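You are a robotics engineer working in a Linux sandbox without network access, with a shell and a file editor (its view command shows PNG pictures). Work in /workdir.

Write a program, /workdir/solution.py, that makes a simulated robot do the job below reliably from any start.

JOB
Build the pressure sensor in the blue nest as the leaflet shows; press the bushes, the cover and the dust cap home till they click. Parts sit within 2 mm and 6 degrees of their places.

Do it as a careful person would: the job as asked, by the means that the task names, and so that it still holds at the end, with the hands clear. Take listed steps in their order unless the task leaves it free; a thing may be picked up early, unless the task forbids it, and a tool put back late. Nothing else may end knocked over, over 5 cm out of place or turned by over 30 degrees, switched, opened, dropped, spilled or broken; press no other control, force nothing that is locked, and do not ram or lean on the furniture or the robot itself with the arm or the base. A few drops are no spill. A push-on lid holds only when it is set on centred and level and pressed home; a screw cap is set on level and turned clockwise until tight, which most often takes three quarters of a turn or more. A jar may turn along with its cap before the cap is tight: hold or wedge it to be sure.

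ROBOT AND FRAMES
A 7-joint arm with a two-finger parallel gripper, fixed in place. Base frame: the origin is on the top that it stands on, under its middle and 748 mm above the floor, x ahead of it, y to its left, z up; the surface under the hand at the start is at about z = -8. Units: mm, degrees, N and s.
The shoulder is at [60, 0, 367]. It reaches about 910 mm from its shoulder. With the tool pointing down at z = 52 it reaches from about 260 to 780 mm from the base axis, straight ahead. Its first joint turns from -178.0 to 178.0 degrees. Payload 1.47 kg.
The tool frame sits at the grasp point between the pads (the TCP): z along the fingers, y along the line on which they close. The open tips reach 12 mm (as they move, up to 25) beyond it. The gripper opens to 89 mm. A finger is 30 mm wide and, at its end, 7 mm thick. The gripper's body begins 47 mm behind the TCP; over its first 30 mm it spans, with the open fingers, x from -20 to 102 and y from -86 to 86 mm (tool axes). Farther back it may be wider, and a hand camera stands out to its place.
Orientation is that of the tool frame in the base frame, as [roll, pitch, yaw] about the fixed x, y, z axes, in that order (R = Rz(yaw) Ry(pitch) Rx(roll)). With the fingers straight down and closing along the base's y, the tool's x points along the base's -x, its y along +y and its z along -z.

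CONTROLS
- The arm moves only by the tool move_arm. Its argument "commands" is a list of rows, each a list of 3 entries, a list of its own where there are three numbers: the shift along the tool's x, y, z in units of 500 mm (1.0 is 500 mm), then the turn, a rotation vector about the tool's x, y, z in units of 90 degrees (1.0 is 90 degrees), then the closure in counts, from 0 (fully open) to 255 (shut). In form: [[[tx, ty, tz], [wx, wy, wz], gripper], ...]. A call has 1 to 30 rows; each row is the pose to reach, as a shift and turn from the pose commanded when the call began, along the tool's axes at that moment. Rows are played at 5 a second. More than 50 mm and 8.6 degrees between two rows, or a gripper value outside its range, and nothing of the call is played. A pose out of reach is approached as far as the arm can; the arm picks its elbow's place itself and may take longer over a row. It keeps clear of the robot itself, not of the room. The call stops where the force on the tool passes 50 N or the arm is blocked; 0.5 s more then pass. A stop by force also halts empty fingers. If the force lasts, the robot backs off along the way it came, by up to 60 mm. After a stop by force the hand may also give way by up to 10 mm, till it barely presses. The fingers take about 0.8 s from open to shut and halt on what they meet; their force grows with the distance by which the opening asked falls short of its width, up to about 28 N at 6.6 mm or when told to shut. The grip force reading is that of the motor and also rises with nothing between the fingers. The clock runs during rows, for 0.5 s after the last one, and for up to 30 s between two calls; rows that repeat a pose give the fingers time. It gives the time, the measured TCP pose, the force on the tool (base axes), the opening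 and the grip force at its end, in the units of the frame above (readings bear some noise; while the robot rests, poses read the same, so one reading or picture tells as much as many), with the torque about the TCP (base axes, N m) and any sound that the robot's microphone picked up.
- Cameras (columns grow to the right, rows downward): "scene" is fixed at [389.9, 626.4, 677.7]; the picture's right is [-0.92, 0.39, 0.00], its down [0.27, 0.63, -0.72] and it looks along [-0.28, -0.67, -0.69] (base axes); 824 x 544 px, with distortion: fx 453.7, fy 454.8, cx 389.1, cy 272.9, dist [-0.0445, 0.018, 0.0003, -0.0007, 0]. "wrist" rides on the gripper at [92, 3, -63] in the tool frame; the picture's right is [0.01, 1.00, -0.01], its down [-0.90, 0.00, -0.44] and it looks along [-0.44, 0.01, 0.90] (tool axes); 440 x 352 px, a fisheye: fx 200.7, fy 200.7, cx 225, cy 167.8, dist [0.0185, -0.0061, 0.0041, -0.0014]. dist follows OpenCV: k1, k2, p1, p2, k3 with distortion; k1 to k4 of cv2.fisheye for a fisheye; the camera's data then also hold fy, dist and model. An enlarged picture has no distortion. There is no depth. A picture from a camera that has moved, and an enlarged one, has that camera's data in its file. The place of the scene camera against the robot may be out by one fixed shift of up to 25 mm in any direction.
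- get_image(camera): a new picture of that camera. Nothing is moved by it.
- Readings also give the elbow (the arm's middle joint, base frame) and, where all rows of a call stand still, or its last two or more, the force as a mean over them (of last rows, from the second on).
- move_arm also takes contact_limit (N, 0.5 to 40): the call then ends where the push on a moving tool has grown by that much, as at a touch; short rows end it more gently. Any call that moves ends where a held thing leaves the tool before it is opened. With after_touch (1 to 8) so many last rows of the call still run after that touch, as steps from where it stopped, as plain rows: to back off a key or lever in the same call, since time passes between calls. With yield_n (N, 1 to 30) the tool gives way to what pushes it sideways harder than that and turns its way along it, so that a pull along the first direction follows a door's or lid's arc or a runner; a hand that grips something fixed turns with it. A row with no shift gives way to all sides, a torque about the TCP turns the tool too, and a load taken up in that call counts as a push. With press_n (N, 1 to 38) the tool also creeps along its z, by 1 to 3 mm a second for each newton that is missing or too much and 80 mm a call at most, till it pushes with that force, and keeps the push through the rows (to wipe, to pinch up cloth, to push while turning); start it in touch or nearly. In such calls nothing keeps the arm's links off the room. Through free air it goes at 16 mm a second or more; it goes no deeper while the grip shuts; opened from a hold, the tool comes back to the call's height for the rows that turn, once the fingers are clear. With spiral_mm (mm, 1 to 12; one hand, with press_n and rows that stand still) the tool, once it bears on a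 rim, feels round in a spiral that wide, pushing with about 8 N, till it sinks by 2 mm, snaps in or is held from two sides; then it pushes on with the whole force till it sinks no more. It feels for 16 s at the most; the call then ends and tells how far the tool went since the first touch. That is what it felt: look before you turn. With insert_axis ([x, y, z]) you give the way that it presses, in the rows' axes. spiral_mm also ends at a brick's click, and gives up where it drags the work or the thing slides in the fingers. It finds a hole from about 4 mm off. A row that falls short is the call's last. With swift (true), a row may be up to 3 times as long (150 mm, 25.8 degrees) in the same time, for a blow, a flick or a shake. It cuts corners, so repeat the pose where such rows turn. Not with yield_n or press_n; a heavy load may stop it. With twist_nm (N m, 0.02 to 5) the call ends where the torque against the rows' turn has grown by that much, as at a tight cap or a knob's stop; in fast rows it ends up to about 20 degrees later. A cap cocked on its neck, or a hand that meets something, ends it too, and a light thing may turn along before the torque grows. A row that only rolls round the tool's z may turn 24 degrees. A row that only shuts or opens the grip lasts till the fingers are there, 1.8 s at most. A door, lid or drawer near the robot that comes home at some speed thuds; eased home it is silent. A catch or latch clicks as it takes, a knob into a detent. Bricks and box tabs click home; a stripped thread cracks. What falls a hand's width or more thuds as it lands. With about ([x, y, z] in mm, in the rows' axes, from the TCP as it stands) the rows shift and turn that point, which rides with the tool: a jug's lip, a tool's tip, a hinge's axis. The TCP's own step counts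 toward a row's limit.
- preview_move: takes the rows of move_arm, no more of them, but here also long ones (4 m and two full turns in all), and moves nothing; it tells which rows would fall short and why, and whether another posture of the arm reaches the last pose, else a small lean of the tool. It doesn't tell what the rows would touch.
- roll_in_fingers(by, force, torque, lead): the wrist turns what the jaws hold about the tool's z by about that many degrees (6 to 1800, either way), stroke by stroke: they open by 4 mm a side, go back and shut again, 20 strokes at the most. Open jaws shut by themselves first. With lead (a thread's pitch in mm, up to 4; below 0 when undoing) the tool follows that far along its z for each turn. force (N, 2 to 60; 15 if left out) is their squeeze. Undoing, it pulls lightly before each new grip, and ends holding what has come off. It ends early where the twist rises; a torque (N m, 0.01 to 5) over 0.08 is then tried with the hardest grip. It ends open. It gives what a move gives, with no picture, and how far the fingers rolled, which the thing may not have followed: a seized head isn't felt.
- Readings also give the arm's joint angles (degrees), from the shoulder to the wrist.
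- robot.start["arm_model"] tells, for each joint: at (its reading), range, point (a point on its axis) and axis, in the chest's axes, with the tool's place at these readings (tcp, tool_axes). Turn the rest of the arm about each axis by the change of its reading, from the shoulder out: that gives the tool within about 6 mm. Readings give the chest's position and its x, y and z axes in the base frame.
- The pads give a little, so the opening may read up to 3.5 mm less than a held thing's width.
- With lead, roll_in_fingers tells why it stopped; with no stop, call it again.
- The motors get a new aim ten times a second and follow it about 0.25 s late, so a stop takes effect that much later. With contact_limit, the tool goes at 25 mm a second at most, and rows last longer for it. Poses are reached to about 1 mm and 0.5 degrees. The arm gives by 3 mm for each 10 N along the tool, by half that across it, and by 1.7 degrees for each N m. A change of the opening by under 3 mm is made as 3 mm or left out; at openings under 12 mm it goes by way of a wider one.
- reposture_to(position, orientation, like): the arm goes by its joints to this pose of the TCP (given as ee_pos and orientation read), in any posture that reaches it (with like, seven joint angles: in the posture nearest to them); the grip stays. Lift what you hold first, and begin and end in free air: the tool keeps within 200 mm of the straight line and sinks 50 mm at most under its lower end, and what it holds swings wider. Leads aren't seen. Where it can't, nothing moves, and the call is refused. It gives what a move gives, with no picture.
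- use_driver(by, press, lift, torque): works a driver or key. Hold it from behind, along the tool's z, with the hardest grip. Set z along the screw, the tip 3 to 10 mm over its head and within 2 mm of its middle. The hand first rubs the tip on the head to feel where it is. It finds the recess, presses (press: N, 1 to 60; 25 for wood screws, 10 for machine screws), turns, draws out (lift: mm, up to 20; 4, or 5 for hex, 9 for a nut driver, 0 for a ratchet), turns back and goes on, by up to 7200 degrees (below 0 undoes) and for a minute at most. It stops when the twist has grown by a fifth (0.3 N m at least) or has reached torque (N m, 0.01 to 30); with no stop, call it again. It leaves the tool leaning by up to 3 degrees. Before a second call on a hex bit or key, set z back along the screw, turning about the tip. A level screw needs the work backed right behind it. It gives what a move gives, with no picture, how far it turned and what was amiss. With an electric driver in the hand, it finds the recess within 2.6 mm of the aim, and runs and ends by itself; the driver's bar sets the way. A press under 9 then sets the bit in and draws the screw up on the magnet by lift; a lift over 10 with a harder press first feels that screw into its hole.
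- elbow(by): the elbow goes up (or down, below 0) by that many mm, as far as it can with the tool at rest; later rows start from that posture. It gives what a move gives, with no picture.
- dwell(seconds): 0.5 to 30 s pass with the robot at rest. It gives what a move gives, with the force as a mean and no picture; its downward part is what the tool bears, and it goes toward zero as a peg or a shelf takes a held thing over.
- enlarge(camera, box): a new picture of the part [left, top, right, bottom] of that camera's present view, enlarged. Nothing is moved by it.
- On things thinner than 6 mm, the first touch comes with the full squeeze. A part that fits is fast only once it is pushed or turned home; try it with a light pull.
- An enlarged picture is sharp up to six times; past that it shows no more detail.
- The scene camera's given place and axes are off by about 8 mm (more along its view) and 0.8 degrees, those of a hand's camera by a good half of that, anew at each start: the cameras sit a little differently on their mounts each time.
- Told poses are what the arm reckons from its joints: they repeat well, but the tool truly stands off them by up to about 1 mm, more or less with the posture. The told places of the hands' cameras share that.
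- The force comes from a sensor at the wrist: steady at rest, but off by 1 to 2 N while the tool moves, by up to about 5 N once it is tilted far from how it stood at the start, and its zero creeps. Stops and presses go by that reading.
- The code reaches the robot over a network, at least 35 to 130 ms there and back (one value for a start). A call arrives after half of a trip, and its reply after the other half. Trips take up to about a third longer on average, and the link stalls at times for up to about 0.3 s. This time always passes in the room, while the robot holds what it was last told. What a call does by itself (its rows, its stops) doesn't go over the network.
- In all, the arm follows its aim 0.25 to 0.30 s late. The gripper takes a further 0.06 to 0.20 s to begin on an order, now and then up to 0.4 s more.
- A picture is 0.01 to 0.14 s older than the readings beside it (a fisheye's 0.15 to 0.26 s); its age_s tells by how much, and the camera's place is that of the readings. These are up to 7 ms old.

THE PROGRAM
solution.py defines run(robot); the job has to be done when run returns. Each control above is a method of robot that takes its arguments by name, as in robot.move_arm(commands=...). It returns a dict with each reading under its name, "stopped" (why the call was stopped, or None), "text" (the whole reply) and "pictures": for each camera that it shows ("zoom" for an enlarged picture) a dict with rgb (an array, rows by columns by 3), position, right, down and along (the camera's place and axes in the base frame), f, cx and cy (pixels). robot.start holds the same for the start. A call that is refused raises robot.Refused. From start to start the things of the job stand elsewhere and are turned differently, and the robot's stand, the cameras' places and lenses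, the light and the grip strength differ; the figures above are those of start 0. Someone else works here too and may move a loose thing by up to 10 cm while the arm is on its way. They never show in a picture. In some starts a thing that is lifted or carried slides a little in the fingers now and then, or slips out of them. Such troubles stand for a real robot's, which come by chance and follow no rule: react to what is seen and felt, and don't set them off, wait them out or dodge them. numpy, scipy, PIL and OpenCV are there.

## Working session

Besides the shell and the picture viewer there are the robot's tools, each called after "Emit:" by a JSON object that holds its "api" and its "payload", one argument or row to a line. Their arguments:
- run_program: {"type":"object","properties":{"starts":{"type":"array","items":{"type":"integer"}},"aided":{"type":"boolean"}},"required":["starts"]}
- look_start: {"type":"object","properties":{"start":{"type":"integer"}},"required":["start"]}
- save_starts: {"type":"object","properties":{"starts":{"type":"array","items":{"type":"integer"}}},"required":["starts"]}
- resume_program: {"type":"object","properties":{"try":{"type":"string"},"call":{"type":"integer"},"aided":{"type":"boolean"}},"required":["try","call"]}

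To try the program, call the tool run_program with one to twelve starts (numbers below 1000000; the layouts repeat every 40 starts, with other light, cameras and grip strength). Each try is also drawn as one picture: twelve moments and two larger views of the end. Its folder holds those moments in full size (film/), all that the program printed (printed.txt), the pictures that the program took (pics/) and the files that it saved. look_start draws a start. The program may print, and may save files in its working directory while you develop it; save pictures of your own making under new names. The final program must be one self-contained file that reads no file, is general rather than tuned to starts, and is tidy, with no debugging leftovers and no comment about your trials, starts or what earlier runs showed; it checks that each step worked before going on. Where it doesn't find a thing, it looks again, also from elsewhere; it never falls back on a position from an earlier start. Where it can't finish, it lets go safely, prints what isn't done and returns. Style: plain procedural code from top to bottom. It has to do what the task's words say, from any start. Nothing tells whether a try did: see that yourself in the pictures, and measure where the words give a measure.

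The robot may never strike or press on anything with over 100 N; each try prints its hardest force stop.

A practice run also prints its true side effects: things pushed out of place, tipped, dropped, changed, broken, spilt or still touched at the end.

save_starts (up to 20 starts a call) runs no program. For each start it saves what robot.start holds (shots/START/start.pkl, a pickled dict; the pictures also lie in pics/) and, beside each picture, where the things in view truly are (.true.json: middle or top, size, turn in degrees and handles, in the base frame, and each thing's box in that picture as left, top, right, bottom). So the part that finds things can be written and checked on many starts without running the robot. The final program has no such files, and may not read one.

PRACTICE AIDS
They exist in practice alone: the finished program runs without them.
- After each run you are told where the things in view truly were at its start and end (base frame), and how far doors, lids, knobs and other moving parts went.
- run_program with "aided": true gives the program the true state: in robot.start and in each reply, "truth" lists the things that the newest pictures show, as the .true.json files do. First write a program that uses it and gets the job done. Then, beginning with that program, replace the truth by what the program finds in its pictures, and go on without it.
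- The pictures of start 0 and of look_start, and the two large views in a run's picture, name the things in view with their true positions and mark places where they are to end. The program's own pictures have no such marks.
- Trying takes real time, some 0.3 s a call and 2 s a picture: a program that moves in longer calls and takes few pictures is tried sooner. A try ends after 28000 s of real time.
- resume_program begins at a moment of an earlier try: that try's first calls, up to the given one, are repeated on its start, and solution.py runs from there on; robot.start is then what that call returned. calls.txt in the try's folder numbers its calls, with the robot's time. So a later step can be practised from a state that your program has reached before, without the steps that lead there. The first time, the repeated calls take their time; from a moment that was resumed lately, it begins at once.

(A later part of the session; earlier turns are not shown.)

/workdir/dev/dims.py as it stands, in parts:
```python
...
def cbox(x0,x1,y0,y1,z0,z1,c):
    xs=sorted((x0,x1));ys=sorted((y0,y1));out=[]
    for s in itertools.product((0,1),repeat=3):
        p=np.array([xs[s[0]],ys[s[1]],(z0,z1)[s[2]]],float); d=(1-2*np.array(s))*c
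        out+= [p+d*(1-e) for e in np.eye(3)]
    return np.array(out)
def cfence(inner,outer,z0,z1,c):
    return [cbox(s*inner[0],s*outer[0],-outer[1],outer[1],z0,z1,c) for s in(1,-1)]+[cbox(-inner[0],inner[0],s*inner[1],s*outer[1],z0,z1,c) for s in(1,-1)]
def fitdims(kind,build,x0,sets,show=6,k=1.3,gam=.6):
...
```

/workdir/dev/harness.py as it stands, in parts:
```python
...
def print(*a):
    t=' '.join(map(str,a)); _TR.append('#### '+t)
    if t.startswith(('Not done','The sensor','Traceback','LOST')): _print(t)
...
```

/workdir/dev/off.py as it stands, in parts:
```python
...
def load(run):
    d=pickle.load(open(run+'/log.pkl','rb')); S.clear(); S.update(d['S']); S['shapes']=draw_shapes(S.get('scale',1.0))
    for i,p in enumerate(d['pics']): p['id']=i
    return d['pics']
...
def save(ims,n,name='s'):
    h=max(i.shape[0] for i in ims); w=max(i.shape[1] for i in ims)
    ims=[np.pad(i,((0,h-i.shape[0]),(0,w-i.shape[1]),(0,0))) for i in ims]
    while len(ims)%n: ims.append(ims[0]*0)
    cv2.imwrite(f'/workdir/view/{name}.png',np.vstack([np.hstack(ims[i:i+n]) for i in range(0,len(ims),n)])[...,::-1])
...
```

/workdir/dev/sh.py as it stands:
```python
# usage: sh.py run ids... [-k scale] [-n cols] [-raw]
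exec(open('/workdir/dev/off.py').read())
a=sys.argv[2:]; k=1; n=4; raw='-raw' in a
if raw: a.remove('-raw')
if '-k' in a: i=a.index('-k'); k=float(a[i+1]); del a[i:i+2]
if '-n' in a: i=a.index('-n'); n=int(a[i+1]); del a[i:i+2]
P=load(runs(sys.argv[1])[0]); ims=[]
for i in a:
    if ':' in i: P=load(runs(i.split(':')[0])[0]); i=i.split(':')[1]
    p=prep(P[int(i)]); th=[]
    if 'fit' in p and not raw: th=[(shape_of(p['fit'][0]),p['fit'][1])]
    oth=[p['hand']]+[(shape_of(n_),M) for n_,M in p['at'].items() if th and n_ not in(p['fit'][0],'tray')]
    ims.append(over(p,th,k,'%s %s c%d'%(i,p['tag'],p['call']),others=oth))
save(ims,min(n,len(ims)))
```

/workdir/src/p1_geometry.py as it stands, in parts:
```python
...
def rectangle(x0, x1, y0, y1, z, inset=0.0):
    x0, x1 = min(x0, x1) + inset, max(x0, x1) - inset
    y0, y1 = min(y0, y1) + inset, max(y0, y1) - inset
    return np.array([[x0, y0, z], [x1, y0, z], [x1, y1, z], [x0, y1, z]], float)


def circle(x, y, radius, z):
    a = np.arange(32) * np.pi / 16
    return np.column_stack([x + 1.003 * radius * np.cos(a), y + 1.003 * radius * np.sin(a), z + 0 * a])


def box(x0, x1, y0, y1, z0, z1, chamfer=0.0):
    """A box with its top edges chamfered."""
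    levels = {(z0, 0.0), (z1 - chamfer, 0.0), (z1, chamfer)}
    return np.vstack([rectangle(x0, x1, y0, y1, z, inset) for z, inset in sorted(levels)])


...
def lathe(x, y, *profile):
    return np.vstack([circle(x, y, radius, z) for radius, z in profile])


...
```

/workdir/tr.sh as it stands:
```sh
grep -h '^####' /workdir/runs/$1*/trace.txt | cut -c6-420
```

```bash
cd /workdir && sh tr.sh 018_start49 | sed -n '/STEP bush 2/,$p' | head -120
```

```text
== STEP bush 2 call 179
  see [44] 0.94 lean 0.0 err [-0.6  0.5 -0.3] tilt 0
bush 2 misfit [141.  -10.8   0. ] t 232.3
  see [45] 0.88 lean 0.0 err [-0.6  0.3 -0.4] tilt 0
  grip 14.8 14.9 [-0.1 -0.3 -0.1]
  held 46 [ 0.05  0.06 -0.05  0.02  0.47  0.07] 0.82
  held 47 [ 0.55  0.32 -0.42  0.01  0.03  0.03] 0.83
  seat 48 [-0.34 -0.02 -0.07] 0.25 0.82
  down (0, 0) [ 0.04 -0.6  -6.18] [-0.1  0.1 -0.1] [0.2, 0.2, 0.2]
  see [49] 0.99 lean 0.2 err [-0.6  0.1  0. ] tilt 0
bush 2 misfit [0.4 2.5 0.2] t 263.5
  press 12 [ 0.42  0.19 -1.89] [-1.5, -0.6, 12.8] False
   ! 214 [298.8, 27.7, 43.3] None snap
  press 25 [ 0.28  0.22 -0.69] [-5.5, -0.4, 27.6] True
  see [50] 0.99 lean 0.2 err [-0.4  0.2 -0.1] tilt 0
bush 2 misfit [0.5 1.3 0.2] t 279.9
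  see [51] 0.99 lean 0.2 err [-0.6  0.1 -0.3] tilt 0
bush 2 misfit [0.4 1.2 0.2] t 290.4
== STEP block call 227
  see [52] 0.96 lean 0.0 err [-0.5 -0.7  0.2] tilt 0
block misfit [122.1 -23.   17. ] t 294.1
  see [53] 0.92 lean 0.0 err [-0.6 -0.6  0.2] tilt 0
  grip 22.2 21.9 [ 0.2 -0.2  0.4]
  held 54 [0.71 0.3  0.18 0.05 0.5  0.23] 0.82
  held 55 [-0.24 -0.18 -0.17  0.08  0.07 -0.01] 0.8
  seat 56 [ 0.17 -0.07  0.19] -0.29 0.8
  down (0, 0) [-0.39 -0.17 -2.25] [-0.2  0.1  0. ] [0.0, 0.1, 0.2]
  see [57] 0.97 lean 0.2 err [-0.6 -0.6  0.4] tilt 0
block misfit [1.  0.3 0.4] t 322.9
== STEP board call 254
  see [58] 0.95 lean 0.0 err [-0.9 -0.3  0.2] tilt 0
board misfit [106.4 -29.7 116.8] t 325.3
  see [59] 0.88 lean 0.0 err [-0.7  0.1  0.2] tilt 0
  grip 11.1 11.1 [-0.  -0.5  0.2]
  held 60 [-0.55  0.25  0.44 -0.05 -0.02 -0.04] 0.81
  held 61 [ 0.13  0.13 -0.21 -0.2  -0.01 -0.08] 0.8
  seat 62 [-1.16  0.58  0.09] -0.28 0.68
  down (0, 0) [-0.09 -0.59  0.43] [0.1 0.2 0.1] [-0.2, 0.2, 0.2]
  see [63] 0.89 lean 0.2 err [-0.9  0.3 -1. ] tilt 0
board misfit [ 0.6 -0.9  0.6] t 357.0
== STEP ring call 281
  see [64] 0.99 lean 0.0 err [-0.7  0.3  0.2] tilt 0
ring misfit [329.8 -17.1   0. ] t 360.0
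  see [65] 1.0 lean 0.0 err [-0.5  0.2  0.1] tilt 0
  grip 17.6 17.6 [0.5 0.  0.2]
  held 66 [0.16 0.05 0.28 0.14 0.21 0.04] 0.73
  held 67 [ 0.13  0.31 -0.21  0.01 -0.11  0.06] 0.83
  seat 68 [ 0.85  0.88 -0.1 ] 0.27 0.71
  down (0, 0) [-0.19 -0.44 -2.33] [-0.1 -0.1 -0. ] [-0.2, 0.3, 0.2]
  see [69] 0.98 lean 0.2 err [-0.5 -0.6  0.5] tilt 0
ring misfit [0.3 0.2 0.2] t 390.0
== STEP gasket call 308
  see [70] 0.98 lean 0.0 err [-1.1 -0.1  0.3] tilt 0
gasket misfit [390.2 -12.    0.7] t 393.6
  see [71] 0.98 lean 0.0 err [-0.6 -0.4 -0. ] tilt 0
  grip 3.3 3.2 [ 0.   0.1 -0.7]
  held 72 [-0.52  0.55 -0.14 -0.14  0.24 -0.13] 0.91
  see [73] 0.98 lean 0.0 err [-1.   0.3 -0.4] tilt 0
gasket misfit [394.3 -25.7  39.2] t 426.5
  see [74] 0.97 lean 0.0 err [-0.7 -0.1 -0.6] tilt 0
  grip 3.3 3.2 [-0.3  0.4 -1.1]
  held 75 [-0.04  0.23  0.05 -0.02  0.08  0.03] 0.88
  see [76] 0.98 lean 0.0 err [-0.8  0.9 -0.6] tilt 0
gasket misfit [394.3 -25.9  39.3] t 452.1
  see [77] 0.97 lean 0.0 err [-0.8  0.7 -0.8] tilt 0
  grip 3.3 3.2 [ 0.1  0.2 -1.3]
  held 78 [ 0.04  0.11 -0.06  0.12  0.14 -0.12] 0.9
  see [79] 0.99 lean 0.0 err [-1.1  0.1 -0.5] tilt 0
gasket misfit [393.9 -25.8  39.1] t 477.9
  see [80] 0.98 lean 0.0 err [-0.7 -0.4 -0.7] tilt 0
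  grip 3.3 3.2 [ 0.2  0.2 -1.3]
  held 81 [-0.19  0.17 -0.2   0.14  0.19  0.12] 0.9
  see [82] 0.98 lean 0.0 err [-0.4 -0.  -0.6] tilt 0
gasket misfit [393.9 -25.9  39.2] t 504.0
  see [83] 0.98 lean 0.0 err [-0.  -0.4 -0.8] tilt 0
  grip 3.3 3.2 [ 0.4  0.5 -0.8]
  held 84 [-0.16  0.21 -0.04  0.11  0.05  0.  ] 0.9
  see [85] 0.98 lean 0.0 err [-0.9  0.2 -0.6] tilt 0
gasket misfit [393.9 -25.9  39.2] t 529.8
  see [86] 0.97 lean 0.0 err [-1.  -0.2 -0.7] tilt 0
  grip 3.3 3.2 [ 0.1 -0.4 -1.2]
  held 87 [-0.03  0.01 -0.15  0.14  0.16  0.25] 0.91
  see [88] 0.98 lean 0.0 err [-1.   0.6 -0.5] tilt 0
gasket misfit [394.4 -25.8  39.4] t 555.5
  see [89] 0.98 lean 0.0 err [-0.9  0.4 -0.7] tilt 0
  grip 3.3 3.2 [ 0.2 -0.1 -1.2]
  held 90 [ 0.08  0.09 -0.18  0.27  0.07  0.13] 0.91
  see [91] 0.98 lean 0.0 err [-0.3 -0.2 -0.5] tilt 0
gasket misfit [394.1 -25.9  39. ] t 581.4
  see [92] 0.97 lean 0.0 err [-0.2 -0.7 -0.6] tilt 0
  grip 3.3 3.2 [-0.2 -0.2 -1.1]
  held 93 [-0.12  0.22  0.04  0.1   0.21  0.09] 0.9
  see [94] 0.99 lean 0.0 err [-0.8 -0.1 -0.4] tilt 0
gasket misfit [394.2 -25.7  39.1] t 607.8
  see [95] 0.98 lean 0.0 err [-0.5 -0.1 -0.7] tilt 0
  grip 3.3 3.2 [ 0.2  0.4 -1.1]
  held 96 [-0.18  0.3   0.03  0.08  0.17  0.05] 0.89
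  see [97] 0.98 lean 0.0 err [-1.   0.3 -0.5] tilt 0
gasket misfit [393.8 -25.8  39.2] t 633.7
  see [98] 0.98 lean 0.0 err [-1.  -0.2 -0.5] tilt 0
  grip 3.3 3.2 [-0.2  0.4 -1.2]
  held 99 [-0.07  0.29  0.01  0.2   0.18 -0.07] 0.89
  see [100] 0.99 lean 0.0 err [-0.6  0.2 -0.6] tilt 0
gasket misfit [394.1 -25.9  39.1] t 659.9
  see [101] 0.98 lean 0.0 err [-0.6  0.3 -0.7] tilt 0
  grip 3.3 3.2 [ 0.6  0.3 -1.2]
  held 102 [0.09 0.18 0.06 0.11 0.15 0.06] 0.9
  see [103] 0.98 lean 0.0 err [-0.3  1.  -0.7] tilt 0
gasket misfit [393.9 -26.   39.3] t 685.8
  see [104] 0.98 lean 0.0 err [-0.3  0.7 -0.7] tilt 0
  grip 3.3 3.2 [-0.4  0.1 -1.1]
  held 105 [-0.35  0.11 -0.02  0.09  0.15  0.08] 0.91
  see [106] 0.98 lean 0.0 err [-0.8  0.8 -0.4] tilt 0
gasket misfit [394.3 -25.7  39.3] t 711.7
  see [107] 0.98 lean 0.0 err [-0.6  0.5 -0.6] tilt 0
  grip 3.3 3.2 [ 0.  -0.3 -1.2]
  held 108 [ 0.16  0.14  0.04  0.07  0.1  -0.11] 0.9
  see [109] 0.99 lean 0.0 err [-1.  -0.  -0.4] tilt 0
gasket misfit [394.1 -25.7  39.2] t 737.3
  see [110] 0.98 lean 0.0 err [-0.8 -0.3 -0.7] tilt 0
```

```bash
cd /workdir && sed -n '306,311p' runs/018_start49/calls.txt; grep -n -i refus runs/018_start49/calls.txt | head -3; sed -n '/STEP ring/,/see .73/p' runs/018_start49/trace.txt | grep -v '^####' | cut -c1-150 | sed -n '5,12p;22,40p'; python3 - <<'E'
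exec(open('/workdir/dev/off.py').read())
P=load('runs/018_start49')
for p in P[60:76]: print(p['id'],p['call'],[(t['name'][:6],t['centre']) for t in p['truth'] if t['name'] in('kitting board','stem seal','cover gasket')])
E
python3 dev/sh.py 018_start49 50 55 56 61 62 68 71 72
```

```text
306 389.2 s reposture_to
307 390.0 s move_arm
308 390.1 s enlarge
309 392.8 s reposture_to
310 393.6 s move_arm
311 393.6 s enlarge
287 364.4 mov [532.9, -251.7, 67.5] [179.8, 0.1, -29.6] F[0.1, 0.2, 0.4] w28.9 g0.0 j[-27, 37, -1, 112, 1, 31, 1]   
289 365.6 mov [532.9, -251.7, 67.5] [179.8, 0.1, -29.6] F[-0.1, 0.0, 0.3] w28.9 g0.0 j[-27, 37, -1, 112, 1, 31, 1]   
290 368.0 mov [533.4, -251.9, 37.7] [179.8, 0.1, -29.6] F[-0.2, 0.2, 0.3] w28.9 g0.1 j[-27, 41, -1, 111, 1, 28, 1] {'contact_limit': 4}  
291 369.8 mov [533.9, -252.0, 32.5] [179.8, 0.1, -29.6] F[0.1, 0.2, 0.3] w28.9 g0.0 j[-27, 42, -1, 111, 1, 27, 1] {'contact_limit': 3}  
292 371.6 mov [533.9, -252.0, 32.5] [179.8, 0.1, -29.6] F[0.0, 0.2, 0.3] w17.6 g27.7 j[-27, 42, -1, 111, 1, 27, 1]   
293 373.1 mov [533.3, -252.0, 44.7] [179.8, 0.1, -29.6] F[0.1, 0.1, 0.1] w17.6 g27.8 j[-27, 40, -1, 111, 1, 28, 1]   
294 374.3 mov [532.8, -251.7, 67.7] [179.8, 0.1, -29.6] F[0.1, 0.2, 0.1] w17.6 g27.3 j[-26, 37, -2, 112, 1, 31, 1]   
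295 376.3 rep [329.1, 7.9, 89.8] [179.6, 0.3, 47.7] F[-0.1, 0.2, 0.2] w17.6 g28.0 j[0, 1, 2, 169, -3, 10, -44]   
309 392.8 rep [613.9, -227.6, 110.2] [-179.8, 14.9, -22.7] F[-0.2, 0.6, 0.2] w23.2 g0.0 j[-21, 53, -2, 73, 2, 70, -1]   
310 393.6 mov [614.4, -226.6, 110.5] [-179.8, 14.9, -22.7] F[0.0, 0.0, 0.2] w23.2 g0.1 j[-21, 53, -2, 73, 2, 70, 0]   
312 396.1 mov [614.3, -226.6, 110.4] [-179.8, 14.9, -22.7] F[0.1, 0.0, 0.3] w14.3 g0.2 j[-21, 53, -2, 73, 2, 70, 0]   
313 398.4 rep [615.5, -224.3, 65.0] [179.9, -0.3, 49.2] F[0.2, 0.2, 0.2] w14.3 g0.2 j[-23, 46, 1, 95, -1, 38, -71]   
314 399.2 mov [615.5, -224.7, 64.9] [179.9, -0.3, 49.1] F[-0.1, 0.1, 0.2] w14.3 g0.1 j[-23, 46, 1, 95, -1, 38, -71]   
316 400.2 mov [616.4, -225.1, 64.8] [179.9, -0.3, 49.1] F[-0.1, 0.0, 0.3] w14.3 g0.2 j[-23, 47, 1, 95, -1, 38, -71]   
317 402.6 mov [616.4, -225.3, 33.6] [179.9, -0.3, 49.1] F[0.1, 0.3, 0.3] w14.3 g0.1 j[-23, 51, 1, 93, -1, 36, -71] {'contact_limit': 4}  
318 404.5 mov [616.6, -225.3, 30.3] [179.9, -0.3, 49.1] F[-0.4, 0.1, 2.3] w14.3 g0.1 j[-23, 51, 1, 93, -1, 36, -71] {'contact_limit': 3}  
319 406.3 mov [616.3, -225.4, 29.7] [179.7, 0.1, 49.1] F[-1.0, -0.3, 1.8] w3.2 g25.3 j[-23, 51, 1, 93, -1, 35, -70]   
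320 407.9 mov [615.9, -224.7, 41.4] [179.7, 0.1, 49.1] F[-0.1, 0.1, 0.3] w3.2 g25.0 j[-23, 50, 1, 94, -1, 36, -70]   
321 409.1 mov [616.5, -224.6, 64.5] [-179.8, -0.2, 49.1] F[0.1, 0.0, 0.0] w3.2 g25.5 j[-23, 47, 1, 94, -1, 39, -71]   
322 414.0 rep [489.3, -378.3, 51.4] [179.9, 0.2, -170.4] F[-0.1, 0.2, 0.4] w3.2 g25.3 j[-43, 44, 2, 102, -2, 34, 130]   
324 416.1 mov [488.4, -379.2, 21.6] [179.9, 0.2, -170.9] F[0.0, 0.4, 0.4] w3.2 g25.3 j[-43, 48, 1, 101, -1, 31, 130] {'contact_limit': 4}  
325 418.2 mov [489.0, -379.4, 16.2] [179.9, 0.2, -170.9] F[-0.1, 0.2, 0.6] w3.2 g25.5 j[-43, 49, 1, 100, -1, 30, 130] {'contact_limit': 3} stopped in 
326 419.6 mov [489.2, -379.2, 16.7] [179.9, 0.2, -170.9] F[0.5, 0.6, 1.8] w12.7 g0.0 j[-43, 49, 1, 100, -1, 30, 130]   
327 421.0 mov [488.6, -379.3, 26.0] [179.9, 0.2, -170.9] F[-0.3, 0.1, 0.2] w12.7 g0.0 j[-43, 48, 1, 101, -1, 31, 130]   
328 422.3 mov [489.2, -379.0, 51.3] [179.9, 0.2, -170.9] F[-0.1, 0.0, 0.4] w12.7 g0.0 j[-42, 44, 1, 102, -1, 34, 130]   
329 425.7 rep [472.3, -340.7, 96.5] [-180.0, 15.1, -39.8] F[0.1, 0.1, 0.4] w12.7 g0.1 j[-39, 42, 0, 95, 0, 58, 0]   
330 426.5 mov [472.2, -340.9, 96.4] [-180.0, 15.1, -39.9] F[0.0, 0.1, 0.4] w12.7 g0.1 j[-39, 42, 0, 95, 0, 58, 0]   
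60 269 [('cover ', [633.0, -239.0, 7.0]), ('stem s', [573.0, -277.0, 7.0]), ('kittin', [554.0, -219.0, 0.0])]
61 272 [('cover ', [633.0, -239.0, 7.0]), ('stem s', [573.0, -277.0, 7.0]), ('kittin', [554.0, -219.0, 0.0])]
62 273 [('cover ', [633.0, -239.0, 7.0]), ('stem s', [573.0, -277.0, 7.0]), ('kittin', [554.0, -219.0, 0.0])]
63 281 [('cover ', [633.0, -239.0, 7.0]), ('stem s', [573.0, -277.0, 7.0]), ('kittin', [554.0, -219.0, 0.0])]
64 284 [('cover ', [633.0, -239.0, 7.0]), ('stem s', [573.0, -277.0, 7.0]), ('kittin', [554.0, -219.0, 0.0])]
65 288 [('cover ', [633.0, -239.0, 7.0]), ('stem s', [573.0, -277.0, 7.0]), ('kittin', [554.0, -219.0, 0.0])]
66 296 [('cover ', [633.0, -239.0, 7.0]), ('stem s', [573.0, -277.0, 7.0]), ('kittin', [554.0, -219.0, 0.0])]
67 299 [('cover ', [633.0, -239.0, 7.0]), ('stem s', [573.0, -277.0, 7.0]), ('kittin', [554.0, -219.0, 0.0])]
68 300 [('cover ', [633.0, -239.0, 7.0]), ('stem s', [573.0, -277.0, 7.0]), ('kittin', [554.0, -219.0, 0.0])]
69 308 [('cover ', [633.0, -239.0, 7.0]), ('stem s', [573.0, -277.0, 7.0]), ('kittin', [554.0, -219.0, 0.0])]
70 311 [('cover ', [633.0, -239.0, 7.0]), ('stem s', [573.0, -277.0, 7.0]), ('kittin', [554.0, -219.0, 0.0])]
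71 315 [('cover ', [633.0, -239.0, 7.0]), ('stem s', [573.0, -277.0, 7.0]), ('kittin', [554.0, -219.0, 0.0])]
72 323 [('cover ', [486.0, -357.0, 29.0]), ('stem s', [577.0, -281.0, 7.0]), ('kittin', [558.0, -222.0, 0.0])]
73 331 [('cover ', [486.0, -358.0, -6.0]), ('stem s', [577.0, -281.0, 7.0]), ('kittin', [558.0, -222.0, 0.0])]
74 335 [('cover ', [486.0, -358.0, -6.0]), ('stem s', [577.0, -281.0, 7.0]), ('kittin', [558.0, -222.0, 0.0])]
75 343 [('cover ', [486.0, -358.0, 29.0]), ('stem s', [577.0, -281.0, 7.0]), ('kittin', [558.0, -222.0, 0.0])]
```

View /workdir/view/s.png

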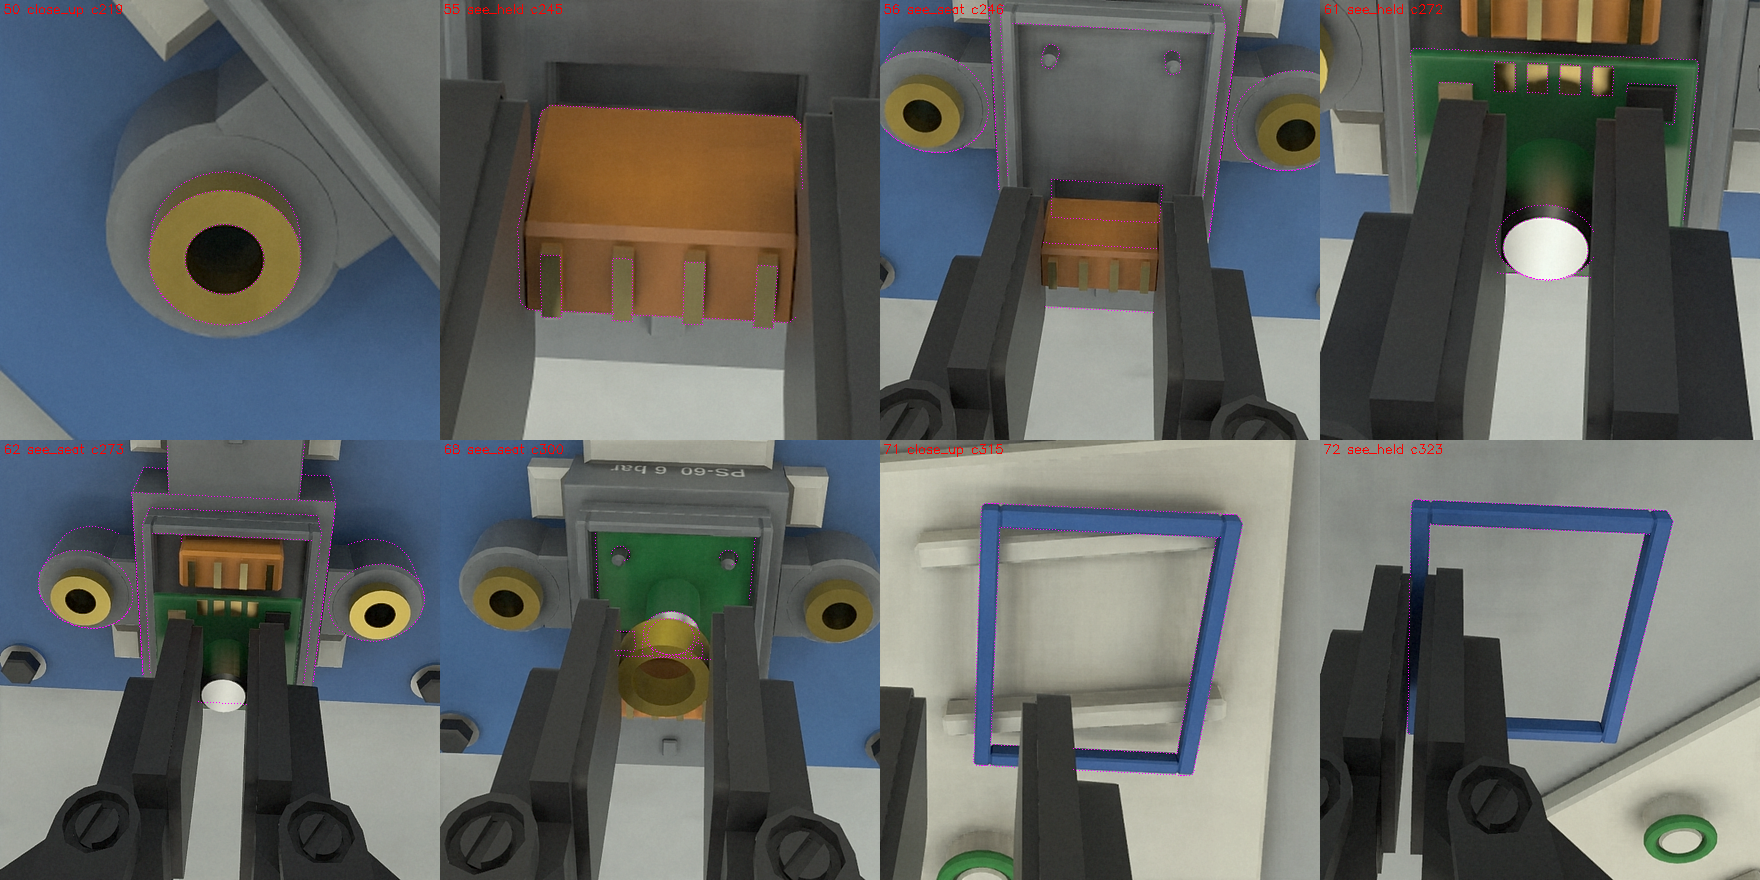

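```bash
cd /workdir && cat > /tmp/a.py <<'E'
exec(open('/workdir/dev/dims.py').read())
sets=[('runs/017_start49',None),('runs/017_start50',None)]; sd=(1,-1); row=(-1.5,-.5,.5,1.5); I=[]
def H(a,b,h,cw,cl,c0,ch,wi,wj,wa,wb,wh,lx,lr,lh,l0,hr,hz,tz):
    return ([cbox(-a,a,-b,b,0,h,.5),cbox(-cw,cw,-cl,-30,c0,ch,.4)]+cfence((wi,wj),(wa,wb),15.5,wh,.5)+[lathe(s*lx,0,(lr,l0),(lr,lh),(lr-1,tz)) for s in sd],
      [circle(s*lx,0,hr,hz) for s in sd]+[circle(s*lx,0,lr,lh) for s in sd]+[rectangle(-12.35,12.35,-24.35,-13.65,20)],[box(-20,20,-27,27,16,20),box(-34,34,-11,11,0,13)])
I+=fitdims('housing',H,dict(a=25,b=32,h=16,cw=16,cl=58,c0=0,ch=16,wi=18.8,wj=25.8,wa=21,wb=28,wh=25,lx=40,lr=13,lh=13,l0=0,hr=6.3,hz=14.3,tz=13.8),sets,k=2)[2:5:2]
save(I,2)
E
python3 /tmp/a.py
```

```text
housing a=24.96(0.03) b=31.97(0.03) h=16.38(0.09) cw=15.91(0.04) cl=57.89(0.04) c0=0.01(0.09) ch=16.09(0.07) wi=18.68(0.03) wj=25.59(0.04) wa=20.93(0.03) wb=27.89(0.03) wh=25.31(0.05) lx=39.94(0.02) lr=12.96(0.02) lh=13.20(0.04) l0=0.19(0.06) hr=6.19(0.02) hz=13.47(0.05) tz=14.20(0.06) | med 0.25 nuis 0.12
```

View /workdir/view/s.png

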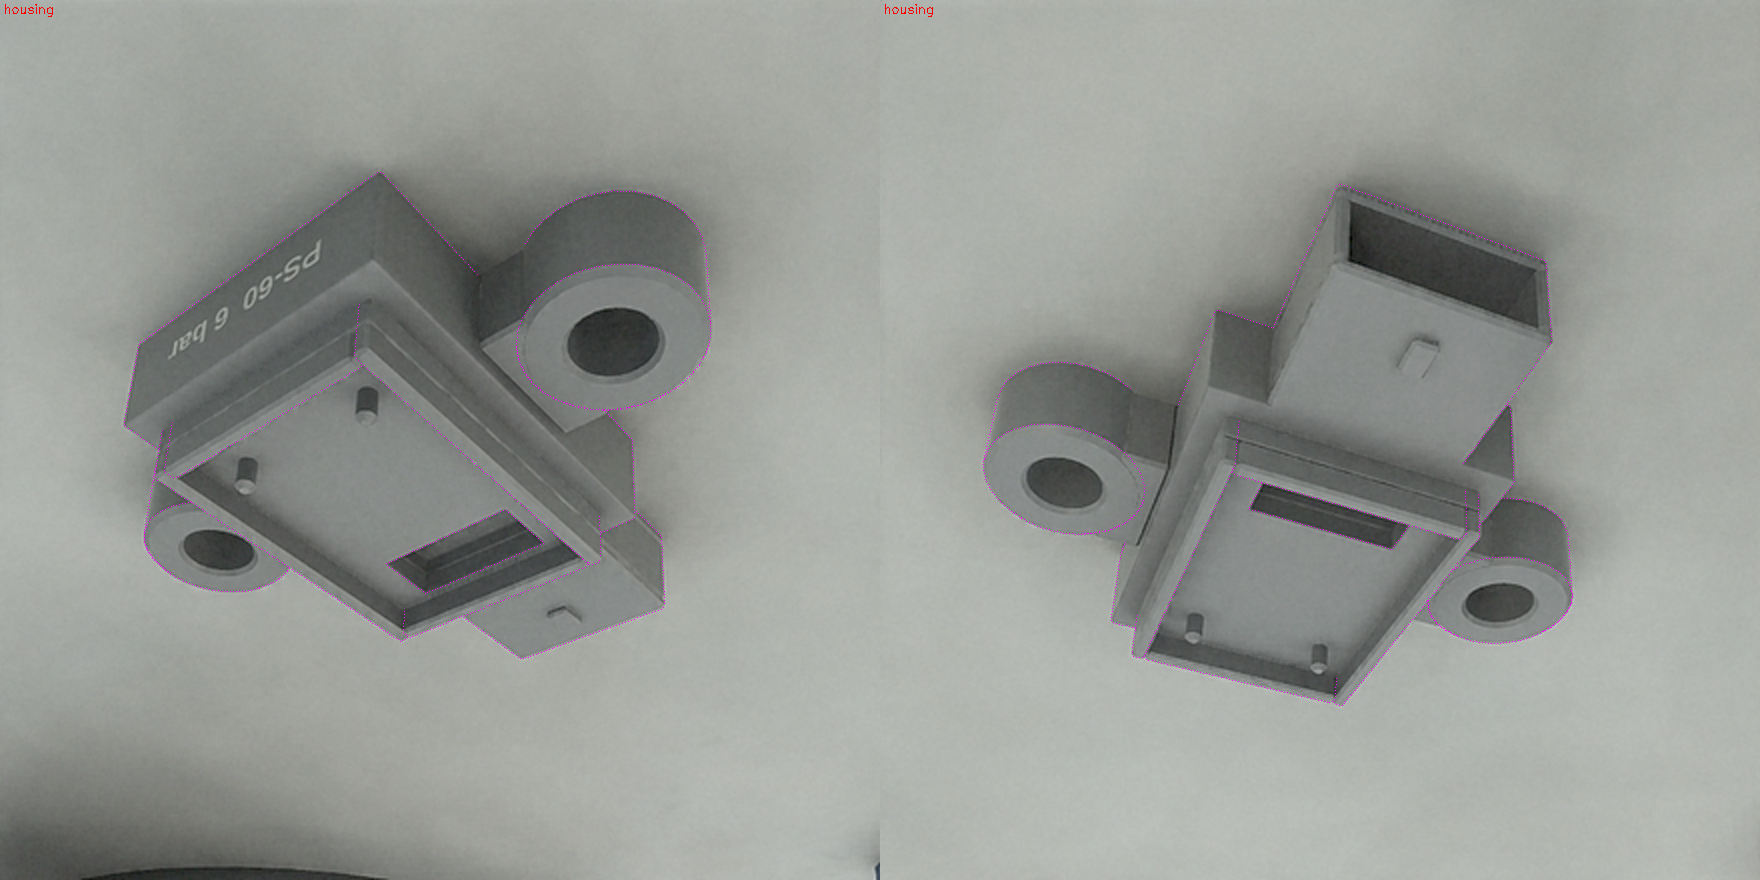

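```bash
cd /workdir && ls && wc -l src/*.py dev/*.py && cat mk.sh tr.sh && cat src/p1_geometry.py
```

```text
__pycache__
dev
mk.sh
pics
runs
shots
solution.py
src
start0
tr.sh
view
   282 src/p1_geometry.py
   155 src/p2_motion.py
   195 src/p3_vision.py
   130 src/p4_survey.py
   175 src/p5_find.py
   289 src/p6_hand.py
     3 dev/a1.py
    43 dev/a2.py
    44 dev/a3.py
     6 dev/a4.py
    34 dev/a5.py
    66 dev/a6.py
    42 dev/a7.py
    34 dev/b1.py
    24 dev/b2.py
   115 dev/base.py
     8 dev/c1.py
    18 dev/collect.py
    11 dev/collect2.py
    44 dev/dims.py
    55 dev/harness.py
    12 dev/mont.py
   105 dev/mt.py
    25 dev/off.py
    14 dev/sh.py
    10 dev/show.py
  1939 total
cd /workdir; cat src/p*.py $1 dev/harness.py > solution.py; python3 -m py_compile solution.py
grep -h '^####' /workdir/runs/$1*/trace.txt | cut -c6-420
"""Builds the PS-60 pressure sensor in the blue nest.

Lengths are in mm and angles in degrees; a pose is a 4 x 4 matrix, in the base
frame unless said otherwise.  The drawings of the parts are nominal; their
common scale is measured on the nest.
"""
import functools
import itertools

import cv2
import numpy as np
from numpy.linalg import inv, norm
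from scipy.optimize import least_squares
from scipy.spatial import ConvexHull
from scipy.spatial.transform import Rotation

SHOULDER = np.array([60.0, 0.0, 0.0])
UP = np.array([0.0, 0.0, 1.0])
WIDE = 88.8

# The leaflet's steps: each part, what it sits on, its seat there, how far it slides
# down to that seat, and how far above it the fingers have to let go.
STEPS = {
    "housing": ("nest", (0, 12, 0), 7, 0),
    "bush 1": ("housing", (40, 0, 0), 13, 6.5),
    "bush 2": ("housing", (-40, 0, 0), 13, 6.5),
    "block": ("housing", (0, -19, 13), 7, 2.7),
    "board": ("housing", (0, 6, 20), 5, 0),
    "ring": ("board", (0, 0, 1.6), 13, 2.2),
    "gasket": ("housing", (0, 0, 16), 9, 8),
    "cover": ("housing", (0, 0, 20), 5, 0),
    "seal": ("cover", (0, 0, 22.6), 23.4, 1),
    "cap": ("cover", (0, 0, 33), 13, 0),
}
ROUND = tuple(range(0, 360, 15))
# The ways to grip each part: the spot, how far the fingertips go past it, the width there, the hand's headings.
GRIPS = {
    "housing": [((0, -5, 22), 5, 42, (90, -90)), ((0, 0, 22), 5, 56, (0, 180))],
    "bush": [((0, 0, 15), 4.5, 16, ROUND)],
    "block": [((0, 0, 14), 3.5, 10, (0, 180)), ((0, 0, 14), 3.5, 24, (90, -90))],
    "board": [((0, 0, 11), 4.5, 12, ROUND)],
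    "ring": [((0, 0, 5.5), 3, 19, ROUND)],
    "gasket": [((23.2 * s, 0, 3), 3.6, 3.6, (90, -90)) for s in (1, -1)]
              + [((0, 30.2 * s, 3), 3.6, 3.6, (0, 180)) for s in (1, -1)],
    "cover": [((0, 0, 13), 7, 50, (90, -90)), ((0, 0, 34), 9, 15, ROUND)],
    "seal": [((0, 0, 2), 3, 24, ROUND)],
    "cap": [((0, 0, 11), 6, 20.4, ROUND)],
}
# How each part is pressed down: the height of the face, the fingers' opening, their headings, the greatest force.
PRESSES = {
    "housing": (20, 0, (90, -90), 8),
    "bush": (17, 0, ROUND, 37),
    "block": (18.4, 0, ROUND, 8),
    "board": (14.6, 0, ROUND, 5),
    "ring": (8, 14, ROUND, 6),
    "gasket": (4, 44, (90, -90), 8),
    "cover": (46, 0, ROUND, 37),
    "seal": (4, 17, ROUND, 12),
    "cap": (16, 0, ROUND, 37),
}
CLICKING = ("bush", "cover", "cap")
# The least turn about its upright after which a part looks the same; 0 for round ones.
PERIODS = {"housing": 360, "bush": 0, "block": 180, "board": 360, "ring": 0, "gasket": 180, "cover": 180,
           "seal": 0, "cap": 0}
# The hues of the coloured parts; the others are dark grey.
HUES = {"cap": 3, "block": 28, "bush": 41, "ring": 47, "board": 125, "seal": 133, "gasket": 218}
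# Where the kitting tray holds the soft parts.
STANDS = {"ring": (2, -42, 15), "seal": (52, -42, 15), "gasket": (80, 30, 15)}

# What is known of the robot and the bench during a run.
S = {}


# ---------------------------------------------------------------- poses

def frame(shift=(0, 0, 0), turn=(0, 0, 0)):
    pose = np.eye(4)
    pose[:3, :3] = cv2.Rodrigues(np.radians(np.array(turn, float)))[0]
    pose[:3, 3] = shift
    return pose


def spin(angle):
    return frame(turn=(0, 0, angle))


def raised(pose, by):
    return frame(UP * by) @ pose


def tool_frame(point, heading, tilt=0.0):
    """Fingers down, camera toward the heading; a tilt swings the fingers that way."""
    return frame(point, (0, 0, heading)) @ frame(turn=(180, 0, 0)) @ frame(turn=(0, tilt, 0))


def moved(pose, points):
    return np.asarray(points, float) @ pose[:3, :3].T + pose[:3, 3]


def turn_of(pose):
    return Rotation.from_matrix(pose[:3, :3]).as_rotvec(degrees=True)


def bearing(vector):
    return np.degrees(np.arctan2(vector[1], vector[0]))


def lean(pose):
    return np.degrees(np.arccos(np.clip(pose[2, 2], -1, 1)))


def wrapped(angle, period=360):
    return (angle + period / 2) % period - period / 2


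def polar(radius, angle, height):
    return SHOULDER + moved(spin(angle), (radius, 0, height))


def radius_of(point):
    return norm((point - SHOULDER)[:2])


# ---------------------------------------------------------------- shapes

def rectangle(x0, x1, y0, y1, z, inset=0.0):
    x0, x1 = min(x0, x1) + inset, max(x0, x1) - inset
    y0, y1 = min(y0, y1) + inset, max(y0, y1) - inset
    return np.array([[x0, y0, z], [x1, y0, z], [x1, y1, z], [x0, y1, z]], float)


def circle(x, y, radius, z):
    a = np.arange(32) * np.pi / 16
    return np.column_stack([x + 1.003 * radius * np.cos(a), y + 1.003 * radius * np.sin(a), z + 0 * a])


def box(x0, x1, y0, y1, z0, z1, chamfer=0.0):
    """A box with its top edges chamfered."""
    levels = {(z0, 0.0), (z1 - chamfer, 0.0), (z1, chamfer)}
    return np.vstack([rectangle(x0, x1, y0, y1, z, inset) for z, inset in sorted(levels)])


def brick(x0, x1, y0, y1, z0, z1, chamfer):
    """A box with all its edges chamfered."""
    corners = box(x0, x1, y0, y1, z0, z1)
    inward = np.sign(corners.mean(0) - corners) * chamfer
    return np.vstack([corners + inward * (1 - axis) for axis in np.eye(3)])


def lathe(x, y, *profile):
    return np.vstack([circle(x, y, radius, z) for radius, z in profile])


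def fence(inner, outer, z0, z1, chamfer):
    """The four walls round a rectangle."""
    return ([brick(s * inner[0], s * outer[0], -outer[1], outer[1], z0, z1, chamfer) for s in (1, -1)]
            + [brick(1 - outer[0], outer[0] - 1, s * inner[1], s * outer[1], z0, z1, chamfer) for s in (1, -1)])


def shape(solids, loops=(), fillers=(), scale=1.0):
    """Convex solids, whose outlines show, loops of further edges, and fillers that only hide."""
    bodies = [body * scale for body in list(solids) + list(fillers)]
    corners = np.vstack(bodies)
    return {"solids": bodies[:len(solids)],
            "loops": [loop * scale for loop in loops],
            "planes": [np.unique(ConvexHull(body).equations.round(4), axis=0) for body in bodies],
            "balls": [(body.mean(0), norm(body - body.mean(0), axis=1).max()) for body in bodies],
            "corners": corners,
            "middle": (corners.min(0) + corners.max(0)) / 2,
            "size": np.ptp(corners, axis=0).max()}


def draw_shapes(scale):
    sides = (1, -1)
    guides = [(-22, 22, 44.5, 54.4), (-13, 13, -56.4, -46.5)]
    guides += [(s * 25.5, s * 35.4, 29, 43) for s in sides] + [(s * 16.5, s * 26.4, -44, -26) for s in sides]
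    bolts = [(67 * s, 51 * t) for s in sides for t in sides]
    row = (-1.5, -0.5, 0.5, 1.5)
    arc = np.radians(np.arange(-90, 91, 18))
    drawings = {
        "nest": ([box(-80, 80, -64, 64, -11, 0, 1.5)] + [box(*g, 0, 7, 1.9) for g in guides]
                 + [lathe(x, y, (7.3, 0), (7.3, 2)) for x, y in bolts],
                 [rectangle(*g, 7, 1.9) for g in guides],
                 [lathe(x, y, (6.5, 0), (6.5, 7.5)) for x, y in bolts]),
        "tray": ([box(-125, 125, -70, 70, 0, 8, 1)] + [box(49, 111, y - 3, y + 3, 8, 15, 1) for y in (8, 52)]
                 + [lathe(x, -42, (3, 8), (3, 18)) for x in (-98, -48)],
                 [], [lathe(x, -42, (r, 8), (r, 15)) for x, r in ((2, 8.7), (52, 11))]),
        "housing": ([brick(-25, 25, -32, 32, 0, 16, 0.3), brick(-16, 16, -58, -30, 0, 16, 0.5)]
                    + fence((18.7, 25.7), (21, 28), 15.5, 25, 0.5)
                    + [lathe(s * 40, 0, (13, 0), (13, 13)) for s in sides]
                    + [lathe(s * 12, 18, (1.5, 20), (1.5, 24.4), (0.9, 25)) for s in sides],
                    [circle(s * 40, 0, 6.2, 13) for s in sides]
                    + [rectangle(-12.35, 12.35, -24.35, -13.65, 20), rectangle(-25, 25, -32, 32, 15.9, 0.1)]
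                    + [circle(s * 40, 0, 13, 13) for s in sides],
                    [box(-20, 20, -27, 27, 16, 20), box(-34, 34, -11, 11, 0, 13)]),
        "bush": ([lathe(0, 0, (4.95, 0), (5.95, 1), (5.95, 14)), lathe(0, 0, (8, 13), (8, 17))],
                 [circle(0, 0, 4.15, 17), circle(0, 0, 8, 17), circle(0, 0, 4.15, 0)], []),
        "block": ([brick(-12, 12, -5, 5, 0, 17, 0.8)],
                  [rectangle(6 * i - 0.85, 6 * i + 0.85, -3.55, 3.55, 18.4) for i in row],
                  [box(6 * i - 0.85, 6 * i + 0.85, -3.55, 3.55, 17, 18.4) for i in row]),
        "board": ([brick(-17.5, 17.5, -18, 18, 0, 1.6, 0.3), box(-15, -9, -15, -10, 1.6, 2.8),
                   box(10, 14, -14, -11.6, 1.6, 2.6)],
                  [circle(s * 12, 12, 2, 1.6) for s in sides] + [circle(0, 0, 6, 13.6), circle(0, 0, 5, 14.6)]
                  + [rectangle(4 * i - 1.25, 4 * i + 1.25, -17.4, -13, 1.6) for i in row],
                  [lathe(0, 0, (6, 1.6), (6, 13.6), (5, 14.6))]),
        "ring": ([lathe(0, 0, (9.5, 0), (9.5, 8))], [circle(0, 0, r, z) for r in (6.33, 9.5) for z in (0, 8)], []),
        "gasket": (fence((21.35, 28.35), (25, 32), 0, 4, 0.5), [], []),
        "cover": ([brick(-25, 25, -32, 32, 0, 18.6, 0.7), lathe(0, 0, (11.95, 18.6), (11.95, 21.8), (11.15, 22.6)),
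                   lathe(0, 0, (7.47, 22.6), (7.47, 44.8), (6.3, 46))],
                  [circle(0, 0, 6.3, 46)], []),
        "seal": ([lathe(0, 0, *zip(10 + 2 * np.cos(arc), 2 + 2 * np.sin(arc)))], [], []),
        "cap": ([lathe(0, 0, (10.17, 0), (10.17, 15), (9.17, 16))], [circle(0, 0, 9.17, 16), circle(0, 0, 7.8, 0)], []),
    }
    shapes = {name: shape(*drawing, scale=scale) for name, drawing in drawings.items()}
    easel = np.array([[x, y, z] for x in (-210, 210) for y, z in ((-97, 0), (35, 267), (97, 0))], float)
    shapes["leaflet"] = shape([easel, box(-900, 900, 130, 200, 0, 900)])
    shapes["robot"] = shape([box(-138, 138, -130, 218, 70, 100), lathe(60, 0, (63, 100), (63, 420)),
                             lathe(-100, 170, (35, 100), (35, 900))])
    return shapes


def fingertip(width):
    """How far the fingertips reach beyond the TCP at this opening."""
    return np.sqrt(55 ** 2 - (width / 2 - 8.94) ** 2) - 30.04


def hand_boxes(width):
    """Pads, fingers, their ribs and links, the gripper's body and the camera, in the tool frame."""
    z, y = fingertip(width), width / 2
    finger = [(15, y, y + 2, z - 38, z - 1), (16, y + 2, y + 7, z - 40, z),
              (8, y + 7, y + 14, z - 45, z - 11), (19, y, y + 28, z - 50, z - 33), (19, y, y + 48, -60, z - 48)]
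    boxes = [(-x, x, s * y0, s * y1, z0, z1) for x, y0, y1, z0, z1 in finger for s in (1, -1)]
    return boxes + [(-24, 24, -65, 65, -77, -47), (-42, 42, -65, 65, -230, -77), (65, 108, -25, 25, -100, -47)]


def hand_shape(width):
    boxes = [box(*limits) for limits in hand_boxes(width)[:-1]]
    return shape(boxes[:6], fillers=boxes[6:])


@functools.lru_cache(64)
def hand_points(width):
    """Points all over the hand's surface, closest together on the fingers."""
    points = []
    for number, limits in enumerate(hand_boxes(width)):
        step = 2.5 if number < 4 else 5 if number < 6 else 12
        ticks = [np.linspace(a, b, 2 + int(abs(b - a) / step)) for a, b in zip(limits[::2], limits[1::2])]
        grid = np.stack(np.meshgrid(*ticks, indexing="ij"), -1)
        skin = np.ones(grid.shape[:3], bool)
        skin[1:-1, 1:-1, 1:-1] = False
        points.append(grid[skin])
    return np.vstack(points)


def clearance(points, things, enough=30.0):
    """The least distance of the points from things, which are pairs of shape and pose."""
    least = enough
    for form, pose in things:
        local = moved(inv(pose), points)
        low, high = form["corners"].min(0) - least, form["corners"].max(0) + least
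        local = local[((local > low) & (local < high)).all(1)]
        if len(local):
            least = min([least] + [(local @ p[:, :3].T + p[:, 3]).max(1).min() for p in form["planes"]])
    return least


def hidden(points, eye, things):
    """Which of the points the things hide from the eye."""
    gone = np.zeros(len(points), bool)
    for form, pose in things:
        local = moved(inv(pose), points)
        ray = moved(inv(pose), eye) - local
        unit = ray / norm(ray, axis=1)[:, None]
        for planes, (middle, radius) in zip(form["planes"], form["balls"]):
            near = np.flatnonzero(~gone & (norm(np.cross(middle - local, unit), axis=1) < radius))
            height = local[near] @ planes[:, :3].T + planes[:, 3] + 0.12
            slope = ray[near] @ planes[:, :3].T
            cut = -height / np.where(abs(slope) < 1e-9, 1e-9, slope)
            gone[near] = np.where(slope < -1e-9, cut, 0).max(1, initial=0) < np.where(slope >= -1e-9, cut, 1).min(1, initial=1)
    return gone
```

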